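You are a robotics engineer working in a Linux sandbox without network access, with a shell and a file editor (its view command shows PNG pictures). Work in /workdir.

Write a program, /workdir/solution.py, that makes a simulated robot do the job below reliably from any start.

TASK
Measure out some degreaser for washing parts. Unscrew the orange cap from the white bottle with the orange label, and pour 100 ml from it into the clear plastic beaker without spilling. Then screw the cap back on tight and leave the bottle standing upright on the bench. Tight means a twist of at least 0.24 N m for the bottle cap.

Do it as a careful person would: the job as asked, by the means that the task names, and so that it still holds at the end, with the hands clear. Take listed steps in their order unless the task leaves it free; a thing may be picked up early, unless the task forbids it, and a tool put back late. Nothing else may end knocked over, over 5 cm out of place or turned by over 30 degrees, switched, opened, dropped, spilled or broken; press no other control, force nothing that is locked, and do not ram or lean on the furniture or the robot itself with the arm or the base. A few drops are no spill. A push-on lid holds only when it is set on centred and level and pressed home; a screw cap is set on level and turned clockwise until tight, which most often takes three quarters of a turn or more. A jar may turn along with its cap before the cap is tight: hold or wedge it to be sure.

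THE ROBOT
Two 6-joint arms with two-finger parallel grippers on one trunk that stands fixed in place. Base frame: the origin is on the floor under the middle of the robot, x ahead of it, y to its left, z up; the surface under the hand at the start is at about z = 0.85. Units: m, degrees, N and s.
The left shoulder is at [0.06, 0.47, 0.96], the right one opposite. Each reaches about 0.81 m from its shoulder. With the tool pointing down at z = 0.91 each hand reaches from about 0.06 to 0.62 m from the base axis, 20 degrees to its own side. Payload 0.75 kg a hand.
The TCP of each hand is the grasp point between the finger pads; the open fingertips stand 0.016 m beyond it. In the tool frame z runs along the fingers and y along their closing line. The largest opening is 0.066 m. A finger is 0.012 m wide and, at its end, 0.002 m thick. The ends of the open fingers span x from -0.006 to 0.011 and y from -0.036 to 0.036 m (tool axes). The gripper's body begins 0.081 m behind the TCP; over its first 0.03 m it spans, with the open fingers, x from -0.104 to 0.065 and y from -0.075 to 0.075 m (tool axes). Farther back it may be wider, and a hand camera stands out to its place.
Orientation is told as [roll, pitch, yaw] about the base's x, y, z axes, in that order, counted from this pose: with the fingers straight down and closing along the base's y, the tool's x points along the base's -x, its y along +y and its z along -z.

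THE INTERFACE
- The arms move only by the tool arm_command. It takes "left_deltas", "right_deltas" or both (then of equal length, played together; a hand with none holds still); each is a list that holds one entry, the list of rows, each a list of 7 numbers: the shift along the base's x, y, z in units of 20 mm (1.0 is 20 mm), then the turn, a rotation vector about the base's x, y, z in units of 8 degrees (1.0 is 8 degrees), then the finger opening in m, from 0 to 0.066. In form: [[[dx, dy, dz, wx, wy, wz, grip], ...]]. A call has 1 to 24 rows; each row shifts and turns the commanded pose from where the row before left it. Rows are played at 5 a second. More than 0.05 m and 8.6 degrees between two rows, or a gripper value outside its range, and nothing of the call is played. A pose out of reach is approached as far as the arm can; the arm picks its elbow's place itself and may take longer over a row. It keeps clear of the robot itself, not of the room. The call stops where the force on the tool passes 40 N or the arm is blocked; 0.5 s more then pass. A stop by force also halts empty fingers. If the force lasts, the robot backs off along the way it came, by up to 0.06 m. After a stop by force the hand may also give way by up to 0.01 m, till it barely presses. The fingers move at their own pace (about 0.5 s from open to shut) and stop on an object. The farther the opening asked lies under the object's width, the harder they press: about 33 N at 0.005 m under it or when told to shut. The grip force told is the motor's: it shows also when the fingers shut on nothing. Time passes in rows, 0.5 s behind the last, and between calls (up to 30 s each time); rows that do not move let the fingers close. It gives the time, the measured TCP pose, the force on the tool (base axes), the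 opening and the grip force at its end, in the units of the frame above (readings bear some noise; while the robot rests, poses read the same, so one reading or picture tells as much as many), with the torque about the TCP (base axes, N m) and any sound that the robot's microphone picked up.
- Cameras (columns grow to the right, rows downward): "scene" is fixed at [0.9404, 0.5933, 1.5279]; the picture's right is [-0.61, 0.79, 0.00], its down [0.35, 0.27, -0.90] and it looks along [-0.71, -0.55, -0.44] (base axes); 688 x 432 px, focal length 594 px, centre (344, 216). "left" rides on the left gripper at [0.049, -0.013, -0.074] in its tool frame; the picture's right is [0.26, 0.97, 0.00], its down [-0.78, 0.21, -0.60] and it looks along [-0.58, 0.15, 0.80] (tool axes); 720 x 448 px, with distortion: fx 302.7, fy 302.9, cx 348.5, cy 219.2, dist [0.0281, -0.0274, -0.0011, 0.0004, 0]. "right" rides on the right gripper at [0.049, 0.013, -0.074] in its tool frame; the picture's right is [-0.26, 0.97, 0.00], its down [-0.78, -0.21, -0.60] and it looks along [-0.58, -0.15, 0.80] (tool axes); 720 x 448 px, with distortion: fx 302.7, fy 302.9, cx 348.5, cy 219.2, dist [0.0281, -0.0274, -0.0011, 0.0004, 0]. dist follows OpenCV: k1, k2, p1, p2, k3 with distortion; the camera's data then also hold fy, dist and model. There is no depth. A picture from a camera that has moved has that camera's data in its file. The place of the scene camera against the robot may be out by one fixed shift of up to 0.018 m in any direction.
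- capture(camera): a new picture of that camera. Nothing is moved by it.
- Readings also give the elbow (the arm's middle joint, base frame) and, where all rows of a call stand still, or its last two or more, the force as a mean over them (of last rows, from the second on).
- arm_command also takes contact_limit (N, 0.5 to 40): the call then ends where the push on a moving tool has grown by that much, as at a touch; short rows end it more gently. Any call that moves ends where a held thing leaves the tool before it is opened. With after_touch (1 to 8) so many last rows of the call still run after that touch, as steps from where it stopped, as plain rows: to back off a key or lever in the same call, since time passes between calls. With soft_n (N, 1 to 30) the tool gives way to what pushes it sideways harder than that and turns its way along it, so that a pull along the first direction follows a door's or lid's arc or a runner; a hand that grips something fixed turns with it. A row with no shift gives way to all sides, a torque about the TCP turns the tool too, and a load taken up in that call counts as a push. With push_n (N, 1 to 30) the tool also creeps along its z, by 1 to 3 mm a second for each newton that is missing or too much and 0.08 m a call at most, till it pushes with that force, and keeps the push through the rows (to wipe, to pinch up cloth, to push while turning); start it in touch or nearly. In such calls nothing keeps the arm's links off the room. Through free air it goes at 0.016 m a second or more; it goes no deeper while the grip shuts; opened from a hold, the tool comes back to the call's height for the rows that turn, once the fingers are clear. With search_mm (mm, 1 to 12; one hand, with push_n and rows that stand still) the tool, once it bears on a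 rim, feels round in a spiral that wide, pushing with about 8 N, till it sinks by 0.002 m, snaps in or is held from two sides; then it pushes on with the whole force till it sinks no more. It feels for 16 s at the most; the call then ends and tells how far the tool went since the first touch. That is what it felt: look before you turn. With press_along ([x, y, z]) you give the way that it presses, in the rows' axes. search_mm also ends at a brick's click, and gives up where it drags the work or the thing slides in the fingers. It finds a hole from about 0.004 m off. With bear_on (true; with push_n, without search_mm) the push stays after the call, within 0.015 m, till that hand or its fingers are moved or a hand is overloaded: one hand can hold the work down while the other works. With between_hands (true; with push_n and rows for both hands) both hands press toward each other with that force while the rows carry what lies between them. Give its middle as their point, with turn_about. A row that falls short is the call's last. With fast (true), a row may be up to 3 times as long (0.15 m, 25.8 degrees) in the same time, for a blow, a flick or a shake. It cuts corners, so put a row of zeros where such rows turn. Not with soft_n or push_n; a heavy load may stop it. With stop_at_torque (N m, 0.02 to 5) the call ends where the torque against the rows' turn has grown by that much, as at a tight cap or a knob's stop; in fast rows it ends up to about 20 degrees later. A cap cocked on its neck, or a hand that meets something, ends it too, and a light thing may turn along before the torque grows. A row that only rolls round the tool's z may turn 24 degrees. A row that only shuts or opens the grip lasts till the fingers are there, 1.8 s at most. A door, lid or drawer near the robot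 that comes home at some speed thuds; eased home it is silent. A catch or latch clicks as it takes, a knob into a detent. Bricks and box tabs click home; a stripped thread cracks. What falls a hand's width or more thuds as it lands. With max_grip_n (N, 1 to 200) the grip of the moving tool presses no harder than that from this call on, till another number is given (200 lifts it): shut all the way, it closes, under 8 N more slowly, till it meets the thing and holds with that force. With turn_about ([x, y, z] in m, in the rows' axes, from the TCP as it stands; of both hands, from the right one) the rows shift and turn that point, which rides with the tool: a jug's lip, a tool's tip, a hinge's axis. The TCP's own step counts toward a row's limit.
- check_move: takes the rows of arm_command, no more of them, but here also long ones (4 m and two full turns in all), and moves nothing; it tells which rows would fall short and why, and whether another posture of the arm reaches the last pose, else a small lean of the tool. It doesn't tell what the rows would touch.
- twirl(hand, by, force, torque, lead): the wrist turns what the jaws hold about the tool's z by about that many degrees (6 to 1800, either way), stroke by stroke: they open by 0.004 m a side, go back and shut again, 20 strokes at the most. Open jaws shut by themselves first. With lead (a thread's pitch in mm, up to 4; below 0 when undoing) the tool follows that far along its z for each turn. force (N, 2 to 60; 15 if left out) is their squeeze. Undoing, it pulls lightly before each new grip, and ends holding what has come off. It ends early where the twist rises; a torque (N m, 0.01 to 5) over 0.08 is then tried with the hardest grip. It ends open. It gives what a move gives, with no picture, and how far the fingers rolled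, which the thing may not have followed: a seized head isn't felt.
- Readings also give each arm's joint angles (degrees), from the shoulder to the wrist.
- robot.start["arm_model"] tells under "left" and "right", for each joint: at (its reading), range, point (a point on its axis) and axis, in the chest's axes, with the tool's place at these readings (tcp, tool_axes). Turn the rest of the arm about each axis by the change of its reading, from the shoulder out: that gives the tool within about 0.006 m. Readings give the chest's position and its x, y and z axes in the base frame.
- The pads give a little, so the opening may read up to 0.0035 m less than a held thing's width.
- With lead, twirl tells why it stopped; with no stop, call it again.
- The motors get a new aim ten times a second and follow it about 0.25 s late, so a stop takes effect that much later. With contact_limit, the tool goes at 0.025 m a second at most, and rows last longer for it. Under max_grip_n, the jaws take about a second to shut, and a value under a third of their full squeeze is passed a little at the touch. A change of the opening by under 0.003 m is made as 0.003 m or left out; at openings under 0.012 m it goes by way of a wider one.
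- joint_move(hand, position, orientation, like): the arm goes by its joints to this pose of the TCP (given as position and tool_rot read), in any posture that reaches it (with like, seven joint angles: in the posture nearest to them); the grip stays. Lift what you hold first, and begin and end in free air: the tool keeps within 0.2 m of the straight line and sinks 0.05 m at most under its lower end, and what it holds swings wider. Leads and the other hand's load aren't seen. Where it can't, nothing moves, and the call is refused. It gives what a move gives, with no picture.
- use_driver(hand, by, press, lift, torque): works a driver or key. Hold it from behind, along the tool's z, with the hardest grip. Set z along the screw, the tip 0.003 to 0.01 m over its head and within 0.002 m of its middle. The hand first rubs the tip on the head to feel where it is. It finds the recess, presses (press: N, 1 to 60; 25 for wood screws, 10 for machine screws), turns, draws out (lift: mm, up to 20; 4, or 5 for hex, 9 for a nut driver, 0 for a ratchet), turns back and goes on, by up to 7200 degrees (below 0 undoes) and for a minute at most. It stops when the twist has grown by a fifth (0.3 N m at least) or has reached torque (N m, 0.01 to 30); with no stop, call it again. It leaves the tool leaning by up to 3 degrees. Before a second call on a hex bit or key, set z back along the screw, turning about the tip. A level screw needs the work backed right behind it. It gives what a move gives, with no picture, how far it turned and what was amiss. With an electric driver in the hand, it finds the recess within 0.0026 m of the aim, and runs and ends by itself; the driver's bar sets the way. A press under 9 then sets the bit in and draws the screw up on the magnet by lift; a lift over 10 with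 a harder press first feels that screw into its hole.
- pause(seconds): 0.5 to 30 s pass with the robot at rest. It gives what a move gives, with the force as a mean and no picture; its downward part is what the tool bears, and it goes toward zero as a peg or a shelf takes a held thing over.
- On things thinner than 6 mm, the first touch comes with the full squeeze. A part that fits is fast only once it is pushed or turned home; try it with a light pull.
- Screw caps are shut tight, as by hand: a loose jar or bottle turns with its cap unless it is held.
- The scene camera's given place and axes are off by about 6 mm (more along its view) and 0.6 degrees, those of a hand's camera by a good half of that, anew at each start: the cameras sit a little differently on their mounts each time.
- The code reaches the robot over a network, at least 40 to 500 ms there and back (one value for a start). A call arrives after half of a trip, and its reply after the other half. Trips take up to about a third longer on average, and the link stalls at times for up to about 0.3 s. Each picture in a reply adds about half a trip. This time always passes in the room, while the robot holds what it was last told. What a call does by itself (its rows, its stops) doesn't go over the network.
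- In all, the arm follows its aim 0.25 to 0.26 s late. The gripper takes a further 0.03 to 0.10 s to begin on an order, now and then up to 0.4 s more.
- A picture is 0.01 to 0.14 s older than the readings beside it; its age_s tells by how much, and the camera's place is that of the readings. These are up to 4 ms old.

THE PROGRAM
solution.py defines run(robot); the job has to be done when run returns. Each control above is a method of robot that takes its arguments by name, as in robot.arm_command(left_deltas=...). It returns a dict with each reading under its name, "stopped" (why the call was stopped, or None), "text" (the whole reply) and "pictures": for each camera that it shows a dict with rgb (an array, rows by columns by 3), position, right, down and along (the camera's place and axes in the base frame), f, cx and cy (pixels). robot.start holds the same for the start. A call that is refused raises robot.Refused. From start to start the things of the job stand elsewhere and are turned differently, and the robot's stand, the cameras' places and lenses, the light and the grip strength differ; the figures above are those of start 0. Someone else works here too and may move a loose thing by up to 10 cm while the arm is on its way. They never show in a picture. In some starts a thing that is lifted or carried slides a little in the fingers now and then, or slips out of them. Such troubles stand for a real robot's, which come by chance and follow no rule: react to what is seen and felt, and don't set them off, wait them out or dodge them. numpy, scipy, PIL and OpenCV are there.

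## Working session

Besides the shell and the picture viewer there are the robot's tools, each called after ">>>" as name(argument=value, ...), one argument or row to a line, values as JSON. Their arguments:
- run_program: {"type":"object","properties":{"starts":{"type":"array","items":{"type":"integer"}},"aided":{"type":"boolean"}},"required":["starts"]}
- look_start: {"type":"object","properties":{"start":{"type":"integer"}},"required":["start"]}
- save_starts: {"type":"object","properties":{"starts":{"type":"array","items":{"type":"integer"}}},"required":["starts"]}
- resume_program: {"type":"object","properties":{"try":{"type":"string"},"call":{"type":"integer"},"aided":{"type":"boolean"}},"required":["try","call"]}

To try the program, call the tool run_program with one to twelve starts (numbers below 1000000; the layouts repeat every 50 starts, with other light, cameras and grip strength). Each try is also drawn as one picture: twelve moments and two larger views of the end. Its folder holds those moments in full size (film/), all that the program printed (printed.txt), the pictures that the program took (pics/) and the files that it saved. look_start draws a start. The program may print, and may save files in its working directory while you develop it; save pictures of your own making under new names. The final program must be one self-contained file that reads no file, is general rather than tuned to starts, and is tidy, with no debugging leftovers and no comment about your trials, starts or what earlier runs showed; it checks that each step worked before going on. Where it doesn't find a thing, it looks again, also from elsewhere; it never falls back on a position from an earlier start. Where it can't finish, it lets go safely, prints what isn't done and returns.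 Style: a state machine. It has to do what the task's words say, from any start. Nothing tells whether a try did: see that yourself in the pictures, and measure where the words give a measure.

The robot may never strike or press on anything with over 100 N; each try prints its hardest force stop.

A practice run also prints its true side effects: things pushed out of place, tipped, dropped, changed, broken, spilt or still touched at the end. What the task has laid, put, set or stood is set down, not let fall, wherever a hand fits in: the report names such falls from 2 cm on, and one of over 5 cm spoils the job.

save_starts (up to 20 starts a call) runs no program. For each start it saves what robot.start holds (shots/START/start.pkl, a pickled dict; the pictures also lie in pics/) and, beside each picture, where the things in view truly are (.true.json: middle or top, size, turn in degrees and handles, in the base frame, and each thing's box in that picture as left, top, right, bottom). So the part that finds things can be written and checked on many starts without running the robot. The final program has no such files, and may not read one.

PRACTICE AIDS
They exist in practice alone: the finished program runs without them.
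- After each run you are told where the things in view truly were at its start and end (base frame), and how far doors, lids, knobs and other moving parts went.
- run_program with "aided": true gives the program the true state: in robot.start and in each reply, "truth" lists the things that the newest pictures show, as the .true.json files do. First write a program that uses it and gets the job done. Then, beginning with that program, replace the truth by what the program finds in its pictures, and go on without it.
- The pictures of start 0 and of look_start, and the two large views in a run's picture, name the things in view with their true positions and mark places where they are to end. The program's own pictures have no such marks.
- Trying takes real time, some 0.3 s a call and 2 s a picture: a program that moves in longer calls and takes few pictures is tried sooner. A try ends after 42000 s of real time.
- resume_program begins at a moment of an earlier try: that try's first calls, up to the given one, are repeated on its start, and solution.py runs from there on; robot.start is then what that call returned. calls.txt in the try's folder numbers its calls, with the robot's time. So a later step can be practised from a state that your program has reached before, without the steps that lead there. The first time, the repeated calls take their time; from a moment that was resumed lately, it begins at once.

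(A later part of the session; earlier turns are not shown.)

>>> run_program(
  starts=[45,54,12,41,48,49,8,30,2,5,9,13],
  aided=true,
)

```text
start 45: the program ran to its end; ended at 408 s after 320 calls; force stops 0; side effects: none; picture: runs/066_start45/film.png
truly, at the start (base frame, m): degreaser bottle middle [0.467, 0.129, 0.944], turned 6.0 degrees; wash beaker middle [0.378, -0.226, 0.895], turned -2.0 degrees; bottle cap middle [0.467, 0.129, 1.033], turned 6.0 degrees; microfibre cloth middle [0.43, -0.562, 0.853], its own corners [[0.32, -0.467, 0.854], [0.335, -0.669, 0.853], [0.539, -0.657, 0.855], [0.526, -0.452, 0.856]], 100% lying open; nail brush middle [0.57, -0.42, 0.867], turned -5.0 degrees; yellow harness brake connector middle [0.599, 0.189, 0.865], turned -60.0 degrees; blue-ringed harness throttle connector middle [0.609, 0.203, 0.868], turned -80.0 degrees; lock ring middle [0.6, -0.33, 0.9], turned -90.0 degrees; green harness display connector middle [0.62, 0.201, 0.876], turned -59.0 degrees; yellow-ringed harness brake connector middle [0.607, 0.228, 0.864], turned -121.0 degrees; wiring harness middle [0.595, 0.239, 0.857], turned 163.0 degrees; harness branch middle [0.629, 0.249, 0.869]; harness branch middle [0.632, 0.244, 0.865]; harness branch middle [0.633, 0.247, 0.858]; harness cable middle [0.64, 0.219, 0.859]
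truly, at the end (base frame, m): degreaser bottle middle [0.384, 0.146, 0.944], turned 9.0 degrees; wash beaker middle [0.378, -0.226, 0.895], turned -2.0 degrees; bottle cap middle [0.384, 0.146, 1.034], turned 84.0 degrees; yellow harness brake connector middle [0.599, 0.189, 0.865], turned -60.0 degrees; green harness display connector middle [0.62, 0.201, 0.876], turned -59.0 degrees; test lead plug middle [0.591, 0.566, 0.855], turned 96.0 degrees; yellow-ringed harness brake connector middle [0.607, 0.228, 0.864], turned -121.0 degrees; wiring harness middle [0.595, 0.239, 0.857], turned 163.0 degrees; right brake handle middle [0.663, 0.106, 0.862], turned to -0.0 degrees (shut 0.0, open 22.0); harness main connector middle [0.644, 0.188, 0.856], turned 56.0 degrees; harness branch middle [0.629, 0.249, 0.869]; harness cable middle [0.64, 0.219, 0.859]; harness branch middle [0.632, 0.244, 0.865]; harness branch middle [0.633, 0.247, 0.858]; harness branch middle [0.639, 0.24, 0.859]; left brake handle middle [0.683, -0.012, 0.862], turned to -0.0 degrees (shut 0.0, open 22.0)
truly, parts that move: left brake handle turns from 0 (shut) to 22 (open) degrees: -0 at the start, -0 to -0 on the way, -0 at the end; right brake handle turns from 0 (shut) to 22 (open) degrees: -0 at the start, -0 to -0 on the way, -0 at the end
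320 Done: about 101 ml poured, cap tight, bottle standing

start 54: the program ran to its end; ended at 467 s after 312 calls; force stops 0; side effects: none; picture: runs/066_start54/film.png
truly, at the start (base frame, m): degreaser bottle middle [0.351, 0.096, 0.944], turned 88.0 degrees; wash beaker middle [0.319, -0.14, 0.895], turned 11.0 degrees; bottle cap middle [0.351, 0.096, 1.033], turned 88.0 degrees; yellow harness brake connector middle [0.549, 0.139, 0.865], turned -60.0 degrees; blue-ringed harness throttle connector middle [0.559, 0.153, 0.868], turned -80.0 degrees; yellow-ringed harness brake connector middle [0.557, 0.178, 0.864], turned -121.0 degrees; green harness display connector middle [0.57, 0.151, 0.876], turned -59.0 degrees; wiring harness middle [0.545, 0.189, 0.857], turned 163.0 degrees; harness branch middle [0.579, 0.199, 0.869]; harness branch middle [0.582, 0.194, 0.865]; harness branch middle [0.583, 0.197, 0.858]; harness cable middle [0.59, 0.169, 0.859]; right brake handle middle [0.613, 0.056, 0.862], turned to -0.0 degrees (shut 0.0, open 22.0)
truly, at the end (base frame, m): degreaser bottle middle [0.343, 0.135, 0.944], turned 105.0 degrees; wash beaker middle [0.319, -0.14, 0.895], turned 10.0 degrees; bottle cap middle [0.343, 0.135, 1.034], turned -169.0 degrees; right brake handle middle [0.613, 0.056, 0.862], turned to -0.0 degrees (shut 0.0, open 22.0); chainring middle [0.697, 0.34, 0.86], turned 95.0 degrees; left brake handle middle [0.633, -0.062, 0.862], turned to -0.0 degrees (shut 0.0, open 22.0); brake lever lead middle [0.649, 0.008, 0.855]; left brake lever middle [0.652, 0.002, 0.865], turned -90.0 degrees; right brake lever middle [0.675, 0.08, 0.865], turned -90.0 degrees; right barrel adjuster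 middle [0.678, 0.128, 0.865], turned to 0.0 degrees (shut 0.0, open 1800.0)
truly, parts that move: right brake handle turns from 0 (shut) to 22 (open) degrees: -0 at the start, -0 to -0 on the way, -0 at the end; left brake handle turns from 0 (shut) to 22 (open) degrees: -0 at the start, -0 to -0 on the way, -0 at the end; left barrel adjuster turns from 0 (shut) to 1800 (open) degrees: 0 at the start, 0 to 0 on the way, 0 at the end; right barrel adjuster turns from 0 (shut) to 1800 (open) degrees: 0 at the start, 0 to 0 on the way, 0 at the end
41 the bottle has shifted in the fingers
216 the bottle has shifted in the fingers
312 Done: about 101 ml poured, cap tight, bottle standing

start 12: the program ran to its end; ended at 434 s after 314 calls; force stops 0; side effects: none; picture: runs/066_start12/film.png
truly, at the start (base frame, m): degreaser bottle middle [0.367, 0.067, 0.944], turned 31.0 degrees; wash beaker middle [0.457, -0.153, 0.895], turned -164.0 degrees; bottle cap middle [0.367, 0.067, 1.033], turned 31.0 degrees; lock ring middle [0.55, -0.28, 0.9], turned -90.0 degrees; yellow harness brake connector middle [0.549, 0.239, 0.865], turned -60.0 degrees; blue-ringed harness throttle connector middle [0.559, 0.253, 0.868], turned -80.0 degrees; green harness display connector middle [0.57, 0.251, 0.876], turned -59.0 degrees; yellow-ringed harness brake connector middle [0.557, 0.278, 0.864], turned -121.0 degrees; wiring harness middle [0.545, 0.289, 0.857], turned 163.0 degrees; right brake handle middle [0.613, 0.156, 0.862], turned to -0.0 degrees (shut 0.0, open 22.0)
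truly, at the end (base frame, m): degreaser bottle middle [0.336, 0.106, 0.944], turned 35.0 degrees; wash beaker middle [0.457, -0.153, 0.895], turned -164.0 degrees; bottle cap middle [0.336, 0.106, 1.034], turned 104.0 degrees; harness branch middle [0.579, 0.299, 0.869]; wiring harness middle [0.545, 0.289, 0.857], turned 163.0 degrees; yellow-ringed harness brake connector middle [0.557, 0.278, 0.864], turned -121.0 degrees; harness branch middle [0.582, 0.294, 0.865]; green harness display connector middle [0.57, 0.251, 0.876], turned -59.0 degrees; harness branch middle [0.583, 0.297, 0.858]; harness branch middle [0.589, 0.29, 0.859]; yellow harness brake connector middle [0.549, 0.239, 0.865], turned -60.0 degrees; test lead plug middle [0.541, 0.616, 0.855], turned 96.0 degrees; harness cable middle [0.59, 0.269, 0.859]; harness main connector middle [0.594, 0.238, 0.856], turned 56.0 degrees; left brake handle middle [0.633, 0.038, 0.862], turned to -0.0 degrees (shut 0.0, open 22.0); right brake handle middle [0.613, 0.156, 0.862], turned to -0.0 degrees (shut 0.0, open 22.0)
truly, parts that move: right brake handle turns from 0 (shut) to 22 (open) degrees: -0 at the start, -0 to -0 on the way, -0 at the end; left brake handle turns from 0 (shut) to 22 (open) degrees: -0 at the start, -0 to -0 on the way, -0 at the end; left barrel adjuster turns from 0 (shut) to 1800 (open) degrees: 0 at the start, 0 to 0 on the way, 0 at the end; right barrel adjuster turns from 0 (shut) to 1800 (open) degrees: 0 at the start, 0 to 0 on the way, 0 at the end
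223 the bottle has shifted in the fingers
314 Done: about 98 ml poured, cap tight, bottle standing

start 41: the program ran to its end; ended at 384 s after 288 calls; force stops 0; side effects: none; picture: runs/066_start41/film.png
truly, at the start (base frame, m): degreaser bottle middle [0.378, 0.156, 0.944], turned -81.0 degrees; wash beaker middle [0.463, -0.125, 0.895], turned 134.0 degrees; bottle cap middle [0.378, 0.156, 1.033], turned -81.0 degrees; yellow harness brake connector middle [0.549, 0.189, 0.865], turned -60.0 degrees; blue-ringed harness throttle connector middle [0.559, 0.203, 0.868], turned -80.0 degrees; green harness display connector middle [0.57, 0.201, 0.876], turned -59.0 degrees; yellow-ringed harness brake connector middle [0.557, 0.228, 0.864], turned -121.0 degrees; wiring harness middle [0.545, 0.239, 0.857], turned 163.0 degrees; harness branch middle [0.579, 0.249, 0.869]; harness branch middle [0.582, 0.244, 0.865]; harness branch middle [0.583, 0.247, 0.858]; harness cable middle [0.59, 0.219, 0.859]; harness branch middle [0.589, 0.24, 0.859]; harness main connector middle [0.594, 0.188, 0.856], turned 56.0 degrees; right brake handle middle [0.613, 0.106, 0.862], turned to -0.0 degrees (shut 0.0, open 22.0); lock ring middle [0.55, -0.33, 0.9], turned -90.0 degrees
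truly, at the end (base frame, m): degreaser bottle middle [0.381, 0.154, 0.944], turned -84.0 degrees; wash beaker middle [0.463, -0.125, 0.895], turned 134.0 degrees; bottle cap middle [0.381, 0.154, 1.034], turned -15.0 degrees; yellow harness brake connector middle [0.549, 0.189, 0.865], turned -60.0 degrees; green harness display connector middle [0.57, 0.201, 0.876], turned -59.0 degrees; yellow-ringed harness brake connector middle [0.557, 0.228, 0.864], turned -121.0 degrees; wiring harness middle [0.545, 0.239, 0.857], turned 163.0 degrees; test lead plug middle [0.541, 0.566, 0.855], turned 96.0 degrees; right brake handle middle [0.613, 0.106, 0.862], turned to -0.0 degrees (shut 0.0, open 22.0); harness main connector middle [0.594, 0.188, 0.856], turned 56.0 degrees; harness branch middle [0.579, 0.249, 0.869]; harness cable middle [0.59, 0.219, 0.859]; harness branch middle [0.582, 0.244, 0.865]; harness branch middle [0.583, 0.247, 0.858]; harness branch middle [0.589, 0.24, 0.859]; left brake handle middle [0.633, -0.012, 0.862], turned to -0.0 degrees (shut 0.0, open 22.0)
truly, parts that move: right brake handle turns from 0 (shut) to 22 (open) degrees: -0 at the start, -0 to -0 on the way, -0 at the end; left brake handle turns from 0 (shut) to 22 (open) degrees: -0 at the start, -0 to -0 on the way, -0 at the end; left barrel adjuster turns from 0 (shut) to 1800 (open) degrees: 0 at the start, 0 to 0 on the way, 0 at the end
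288 Done: about 100 ml poured, cap tight, bottle standing

start 48: the program ran to its end; ended at 562 s after 350 calls; force stops 0; side effects: none; picture: runs/066_start48/film.png
truly, at the start (base frame, m): degreaser bottle middle [0.461, 0.068, 0.944], turned -33.0 degrees; wash beaker middle [0.381, -0.047, 0.895], turned 76.0 degrees; bottle cap middle [0.461, 0.068, 1.033], turned -33.0 degrees; lock ring middle [0.55, -0.28, 0.9], turned -90.0 degrees; yellow harness brake connector middle [0.549, 0.239, 0.865], turned -60.0 degrees; green harness display connector middle [0.57, 0.251, 0.876], turned -59.0 degrees; yellow-ringed harness brake connector middle [0.557, 0.278, 0.864], turned -121.0 degrees; wiring harness middle [0.545, 0.289, 0.857], turned 163.0 degrees
truly, at the end (base frame, m): degreaser bottle middle [0.347, 0.168, 0.944], turned -28.0 degrees; wash beaker middle [0.381, -0.047, 0.895], turned 76.0 degrees; bottle cap middle [0.347, 0.168, 1.034], turned 22.0 degrees; right brake handle middle [0.613, 0.155, 0.862], turned to -0.0 degrees (shut 0.0, open 22.0); chainring middle [0.697, 0.44, 0.86], turned 95.0 degrees; left brake handle middle [0.633, 0.038, 0.862], turned to -0.0 degrees (shut 0.0, open 22.0); brake lever lead middle [0.649, 0.108, 0.855]; left brake lever middle [0.652, 0.102, 0.865], turned -90.0 degrees; right brake lever middle [0.675, 0.18, 0.865], turned -90.0 degrees; right barrel adjuster middle [0.678, 0.227, 0.865], turned to 0.0 degrees (shut 0.0, open 1800.0)
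truly, parts that move: left brake handle turns from 0 (shut) to 22 (open) degrees: -0 at the start, -0 to -0 on the way, -0 at the end; right brake handle turns from 0 (shut) to 22 (open) degrees: -0 at the start, -0 to -0 on the way, -0 at the end; left barrel adjuster turns from 0 (shut) to 1800 (open) degrees: 0 at the start, 0 to 0 on the way, 0 at the end; right barrel adjuster turns from 0 (shut) to 1800 (open) degrees: 0 at the start, 0 to 0 on the way, 0 at the end
244 the bottle has shifted in the fingers
350 Done: about 101 ml poured, cap tight, bottle standing

start 49: the program ran to its end; ended at 433 s after 332 calls; force stops 0; side effects: none; picture: runs/066_start49/film.png
truly, at the start (base frame, m): degreaser bottle middle [0.494, 0.122, 0.944], turned -123.0 degrees; wash beaker middle [0.551, -0.073, 0.895], turned 136.0 degrees; bottle cap middle [0.494, 0.122, 1.033], turned -123.0 degrees; wiring harness middle [0.645, 0.189, 0.857], turned 163.0 degrees; yellow harness brake connector middle [0.649, 0.139, 0.865], turned -60.0 degrees
truly, at the end (base frame, m): degreaser bottle middle [0.401, 0.151, 0.944], turned -121.0 degrees; wash beaker middle [0.551, -0.073, 0.895], turned 136.0 degrees; bottle cap middle [0.401, 0.151, 1.034], turned -36.0 degrees; yellow harness brake connector middle [0.649, 0.139, 0.865], turned -60.0 degrees; green harness display connector middle [0.67, 0.151, 0.876], turned -59.0 degrees; test lead plug middle [0.641, 0.516, 0.855], turned 96.0 degrees; yellow-ringed harness brake connector middle [0.657, 0.178, 0.864], turned -121.0 degrees; wiring harness middle [0.645, 0.189, 0.857], turned 163.0 degrees; harness branch middle [0.679, 0.199, 0.869]; harness branch middle [0.682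, 0.194, 0.865]; harness cable middle [0.69, 0.169, 0.859]; harness main connector middle [0.694, 0.138, 0.856], turned 56.0 degrees; harness branch middle [0.683, 0.197, 0.858]; harness branch middle [0.689, 0.19, 0.859]; right brake handle middle [0.713, 0.056, 0.862], turned to -0.0 degrees (shut 0.0, open 22.0)
truly, parts that move: left brake handle turns from 0 (shut) to 22 (open) degrees: -0 at the start, -0 to -0 on the way, -0 at the end; right brake handle turns from 0 (shut) to 22 (open) degrees: -0 at the start, -0 to -0 on the way, -0 at the end; left barrel adjuster turns from 0 (shut) to 1800 (open) degrees: 0 at the start, 0 to 0 on the way, 0 at the end; right barrel adjuster turns from 0 (shut) to 1800 (open) degrees: 0 at the start, 0 to 0 on the way, 0 at the end
332 Done: about 101 ml poured, cap tight, bottle standing

start 8: the program ran to its end; ended at 392 s after 293 calls; force stops 0; side effects: none; picture: runs/066_start8/film.png
truly, at the start (base frame, m): degreaser bottle middle [0.487, -0.032, 0.944], turned -137.0 degrees; wash beaker middle [0.399, -0.227, 0.895], turned 59.0 degrees; bottle cap middle [0.487, -0.032, 1.033], turned -137.0 degrees; test lead plug middle [0.541, 0.516, 0.855], turned 96.0 degrees; lock ring middle [0.55, -0.38, 0.9], turned -90.0 degrees
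truly, at the end (base frame, m): degreaser bottle middle [0.368, 0.13, 0.944], turned -107.0 degrees; wash beaker middle [0.399, -0.227, 0.895], turned 59.0 degrees; bottle cap middle [0.368, 0.13, 1.034], turned -45.0 degrees; right brake handle middle [0.613, 0.055, 0.862], turned to -0.0 degrees (shut 0.0, open 22.0); left brake handle middle [0.633, -0.062, 0.862], turned to -0.0 degrees (shut 0.0, open 22.0); brake lever lead middle [0.649, 0.008, 0.855]; left brake lever middle [0.652, 0.002, 0.865], turned -90.0 degrees; right brake lever middle [0.675, 0.08, 0.865], turned -90.0 degrees; chainring middle [0.697, 0.34, 0.86], turned 95.0 degrees; right barrel adjuster middle [0.678, 0.127, 0.865], turned to 0.0 degrees (shut 0.0, open 1800.0)
truly, parts that move: left brake handle turns from 0 (shut) to 22 (open) degrees: -0 at the start, -0 to -0 on the way, -0 at the end; left barrel adjuster turns from 0 (shut) to 1800 (open) degrees: 0 at the start, 0 to 0 on the way, 0 at the end; right brake handle turns from 0 (shut) to 22 (open) degrees: -0 at the start, -0 to -0 on the way, -0 at the end; right barrel adjuster turns from 0 (shut) to 1800 (open) degrees: 0 at the start, 0 to 0 on the way, 0 at the end
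293 Done: about 103 ml poured, cap tight, bottle standing

start 30: the program ran to its end; ended at 475 s after 293 calls; force stops 0; side effects: none; picture: runs/066_start30/film.png
truly, at the start (base frame, m): degreaser bottle middle [0.497, -0.025, 0.944], turned -78.0 degrees; wash beaker middle [0.476, -0.226, 0.895], turned -4.0 degrees; bottle cap middle [0.497, -0.025, 1.033], turned -78.0 degrees; yellow harness brake connector middle [0.599, 0.139, 0.865], turned -60.0 degrees; blue-ringed harness throttle connector middle [0.609, 0.153, 0.868], turned -80.0 degrees; green harness display connector middle [0.62, 0.151, 0.876], turned -59.0 degrees; yellow-ringed harness brake connector middle [0.607, 0.178, 0.864], turned -121.0 degrees; wiring harness middle [0.595, 0.189, 0.857], turned 163.0 degrees
truly, at the end (base frame, m): degreaser bottle middle [0.38, 0.124, 0.944], turned -66.0 degrees; wash beaker middle [0.476, -0.226, 0.895], turned -4.0 degrees; bottle cap middle [0.38, 0.124, 1.034], turned 11.0 degrees; yellow harness brake connector middle [0.599, 0.139, 0.865], turned -60.0 degrees; green harness display connector middle [0.62, 0.151, 0.876], turned -59.0 degrees; yellow-ringed harness brake connector middle [0.607, 0.178, 0.864], turned -121.0 degrees; wiring harness middle [0.595, 0.189, 0.857], turned 163.0 degrees; harness branch middle [0.629, 0.199, 0.869]; harness branch middle [0.632, 0.194, 0.865]; right brake handle middle [0.663, 0.056, 0.862], turned to -0.0 degrees (shut 0.0, open 22.0); harness cable middle [0.64, 0.169, 0.859]; harness branch middle [0.633, 0.197, 0.858]; harness branch middle [0.639, 0.19, 0.859]; left brake handle middle [0.683, -0.062, 0.862], turned to -0.0 degrees (shut 0.0, open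 22.0); brake lever lead middle [0.699, 0.008, 0.855]; left brake lever middle [0.702, 0.002, 0.865], turned -90.0 degrees
truly, parts that move: left brake handle turns from 0 (shut) to 22 (open) degrees: -0 at the start, -0 to -0 on the way, -0 at the end; right brake handle turns from 0 (shut) to 22 (open) degrees: -0 at the start, -0 to -0 on the way, -0 at the end; left barrel adjuster turns from 0 (shut) to 1800 (open) degrees: 0 at the start, 0 to 0 on the way, 0 at the end
293 Done: about 98 ml poured, cap tight, bottle standing

start 2: the program ran to its end; ended at 351 s after 210 calls; force stops 0; side effects: none; picture: runs/066_start2/film.png
truly, at the start (base frame, m): degreaser bottle middle [0.408, 0.056, 0.944], turned -26.0 degrees; wash beaker middle [0.473, -0.075, 0.895], turned -170.0 degrees; bottle cap middle [0.408, 0.056, 1.033], turned -26.0 degrees; yellow harness brake connector middle [0.599, 0.189, 0.865], turned -60.0 degrees; blue-ringed harness throttle connector middle [0.609, 0.203, 0.868], turned -80.0 degrees; green harness display connector middle [0.62, 0.201, 0.876], turned -59.0 degrees; yellow-ringed harness brake connector middle [0.607, 0.228, 0.864], turned -121.0 degrees; wiring harness middle [0.595, 0.239, 0.857], turned 163.0 degrees; harness branch middle [0.629, 0.249, 0.869]; harness branch middle [0.632, 0.244, 0.865]; harness branch middle [0.633, 0.247, 0.858]; harness cable middle [0.64, 0.218, 0.859]
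truly, at the end (base frame, m): degreaser bottle middle [0.38, 0.138, 0.944], turned -1.0 degrees; wash beaker middle [0.473, -0.075, 0.895], turned -170.0 degrees; bottle cap middle [0.38, 0.138, 1.034], turned 61.0 degrees; right brake handle middle [0.663, 0.105, 0.862], turned to -0.0 degrees (shut 0.0, open 22.0); harness cable middle [0.64, 0.218, 0.859]; left brake handle middle [0.683, -0.013, 0.862], turned to -0.0 degrees (shut 0.0, open 22.0); brake lever lead middle [0.699, 0.058, 0.855]; left brake lever middle [0.702, 0.052, 0.865], turned -90.0 degrees; chainring middle [0.747, 0.39, 0.86], turned 95.0 degrees; right brake lever middle [0.725, 0.13, 0.865], turned -90.0 degrees
truly, parts that move: left brake handle turns from 0 (shut) to 22 (open) degrees: -0 at the start, -0 to -0 on the way, -0 at the end; right brake handle turns from 0 (shut) to 22 (open) degrees: -0 at the start, -0 to -0 on the way, -0 at the end
128 offer: the cap is not in the left hand
128 the cap has slipped from the left hand
210 Done: about 0 ml poured, cap tight, bottle standing

start 5: the program ran to its end; ended at 798 s after 485 calls; force stops 0; side effects: none; picture: runs/066_start5/film.png
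truly, at the start (base frame, m): degreaser bottle middle [0.38, 0.169, 0.944], turned 26.0 degrees; wash beaker middle [0.361, 0.015, 0.895], turned 126.0 degrees; bottle cap middle [0.38, 0.169, 1.033], turned 26.0 degrees; microfibre cloth middle [0.43, -0.512, 0.853], its own corners [[0.32, -0.417, 0.854], [0.335, -0.619, 0.853], [0.539, -0.607, 0.855], [0.526, -0.402, 0.856]], 100% lying open; nail brush middle [0.57, -0.37, 0.867], turned -5.0 degrees; yellow harness brake connector middle [0.599, 0.239, 0.865], turned -60.0 degrees; wiring harness middle [0.595, 0.289, 0.857], turned 163.0 degrees; yellow-ringed harness brake connector middle [0.607, 0.278, 0.864], turned -121.0 degrees; blue-ringed harness throttle connector middle [0.609, 0.253, 0.868], turned -80.0 degrees; green harness display connector middle [0.62, 0.251, 0.876], turned -59.0 degrees; sponge middle [0.53, -0.68, 0.866]; harness branch middle [0.629, 0.299, 0.869]; harness branch middle [0.632, 0.294, 0.865]; harness branch middle [0.633, 0.297, 0.858]
truly, at the end (base frame, m): degreaser bottle middle [0.359, 0.166, 0.944], turned 27.0 degrees; wash beaker middle [0.361, 0.015, 0.895], turned 126.0 degrees; bottle cap middle [0.385, 0.467, 0.858], turned 156.0 degrees; left brake handle middle [0.683, 0.038, 0.862], turned to -0.0 degrees (shut 0.0, open 22.0); test lead plug middle [0.591, 0.616, 0.855], turned 96.0 degrees; motor signal cable middle [0.795, 0.098, 0.858]
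truly, parts that move: right brake handle turns from 0 (shut) to 22 (open) degrees: -0 at the start, -0 to -0 on the way, -0 at the end; left brake handle turns from 0 (shut) to 22 (open) degrees: -0 at the start, -0 to -0 on the way, -0 at the end
124 offer: the cap is not in the left hand
124 the cap has slipped from the left hand
211 seat: the cap does not go onto the neck
270 seat: the cap does not go onto the neck
329 seat: the cap does not go onto the neck
392 seat: the cap does not go onto the neck
454 seat: the cap does not go onto the neck
485 Not done: the cap is not screwed back on tight; the bottle was not seen standing free

start 9: the program ran to its end; ended at 325 s after 216 calls; force stops 0; side effects: none; picture: runs/066_start9/film.png
truly, at the start (base frame, m): degreaser bottle middle [0.425, 0.138, 0.944], turned -125.0 degrees; wash beaker middle [0.539, -0.21, 0.895], turned 43.0 degrees; bottle cap middle [0.425, 0.138, 1.033], turned -125.0 degrees; microfibre cloth middle [0.48, -0.512, 0.853], its own corners [[0.37, -0.417, 0.854], [0.385, -0.619, 0.853], [0.589, -0.607, 0.855], [0.576, -0.402, 0.856]], 100% lying open; nail brush middle [0.62, -0.37, 0.867], turned -5.0 degrees
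truly, at the end (base frame, m): degreaser bottle middle [0.411, 0.149, 0.944], turned -125.0 degrees; wash beaker middle [0.539, -0.21, 0.895], turned 43.0 degrees; bottle cap middle [0.411, 0.149, 1.034], turned -49.0 degrees; yellow harness brake connector middle [0.649, 0.239, 0.865], turned -60.0 degrees; wiring harness middle [0.645, 0.289, 0.857], turned 163.0 degrees; yellow-ringed harness brake connector middle [0.657, 0.278, 0.864], turned -121.0 degrees; green harness display connector middle [0.67, 0.251, 0.876], turned -59.0 degrees; harness branch middle [0.679, 0.299, 0.869]; harness branch middle [0.682, 0.294, 0.865]; test lead plug middle [0.641, 0.616, 0.855], turned 96.0 degrees; harness branch middle [0.683, 0.297, 0.858]; right brake handle middle [0.713, 0.156, 0.862], turned to -0.0 degrees (shut 0.0, open 22.0); harness branch middle [0.689, 0.29, 0.859]; harness cable middle [0.69, 0.269, 0.859]; left brake handle middle [0.733, 0.038, 0.862], turned to -0.0 degrees (shut 0.0, open 22.0); harness main connector middle [0.694, 0.238, 0.856], turned 56.0 degrees
truly, parts that move: right brake handle turns from 0 (shut) to 22 (open) degrees: -0 at the start, -0 to -0 on the way, -0 at the end; left brake handle turns from 0 (shut) to 22 (open) degrees: -0 at the start, -0 to -0 on the way, -0 at the end
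130 offer: the cap is not in the left hand
130 the cap has slipped from the left hand
216 Done: about 0 ml poured, cap tight, bottle standing

start 13: the program ran to its end; ended at 710 s after 496 calls; force stops 0; side effects: none; picture: runs/066_start13/film.png
truly, at the start (base frame, m): degreaser bottle middle [0.549, 0.072, 0.944], turned -97.0 degrees; wash beaker middle [0.447, -0.133, 0.895], turned 76.0 degrees; bottle cap middle [0.549, 0.072, 1.033], turned -97.0 degrees
truly, at the end (base frame, m): degreaser bottle middle [0.398, 0.166, 0.944], turned -67.0 degrees; wash beaker middle [0.447, -0.133, 0.895], turned 76.0 degrees; yellow harness brake connector middle [0.649, 0.189, 0.865], turned -60.0 degrees; blue-ringed harness throttle connector middle [0.659, 0.203, 0.868], turned -80.0 degrees; wiring harness middle [0.645, 0.239, 0.857], turned 163.0 degrees; yellow-ringed harness brake connector middle [0.657, 0.228, 0.864], turned -121.0 degrees; green harness display connector middle [0.67, 0.201, 0.876], turned -59.0 degrees; harness branch middle [0.679, 0.249, 0.869]; harness branch middle [0.682, 0.244, 0.865]; harness branch middle [0.683, 0.247, 0.858]; harness cable middle [0.69, 0.219, 0.859]; harness main connector middle [0.694, 0.188, 0.856], turned 56.0 degrees; harness branch middle [0.689, 0.24, 0.859]; right brake handle middle [0.713, 0.106, 0.862], turned to -0.0 degrees (shut 0.0, open 22.0); bottle cap middle [0.505, 0.57, 0.858], turned 133.0 degrees; brake lever lead middle [0.749, 0.058, 0.855]
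truly, parts that move: left brake handle turns from 0 (shut) to 22 (open) degrees: -0 at the start, -0 to -0 on the way, -0 at the end; right brake handle turns from 0 (shut) to 22 (open) degrees: -0 at the start, -0 to -0 on the way, -0 at the end; assist plus button slides from 0 (shut) to 4 (open) mm: -0 at the start, -0 to -0 on the way, -0 at the end; assist minus button slides from 0 (shut) to 4 (open) mm: -0 at the start, -0 to -0 on the way, -0 at the end; display power button slides from 0 (shut) to 4 (open) mm: -0 at the start, -0 to -0 on the way, -0 at the end
135 offer: the cap is not in the left hand
135 the cap has slipped from the left hand
215 seat: the cap does not go onto the neck
282 seat: the cap does not go onto the neck
340 seat: the cap does not go onto the neck
406 seat: the cap does not go onto the neck
467 seat: the cap does not go onto the neck
496 Not done: the cap is not screwed back on tight; the bottle was not seen standing free
```

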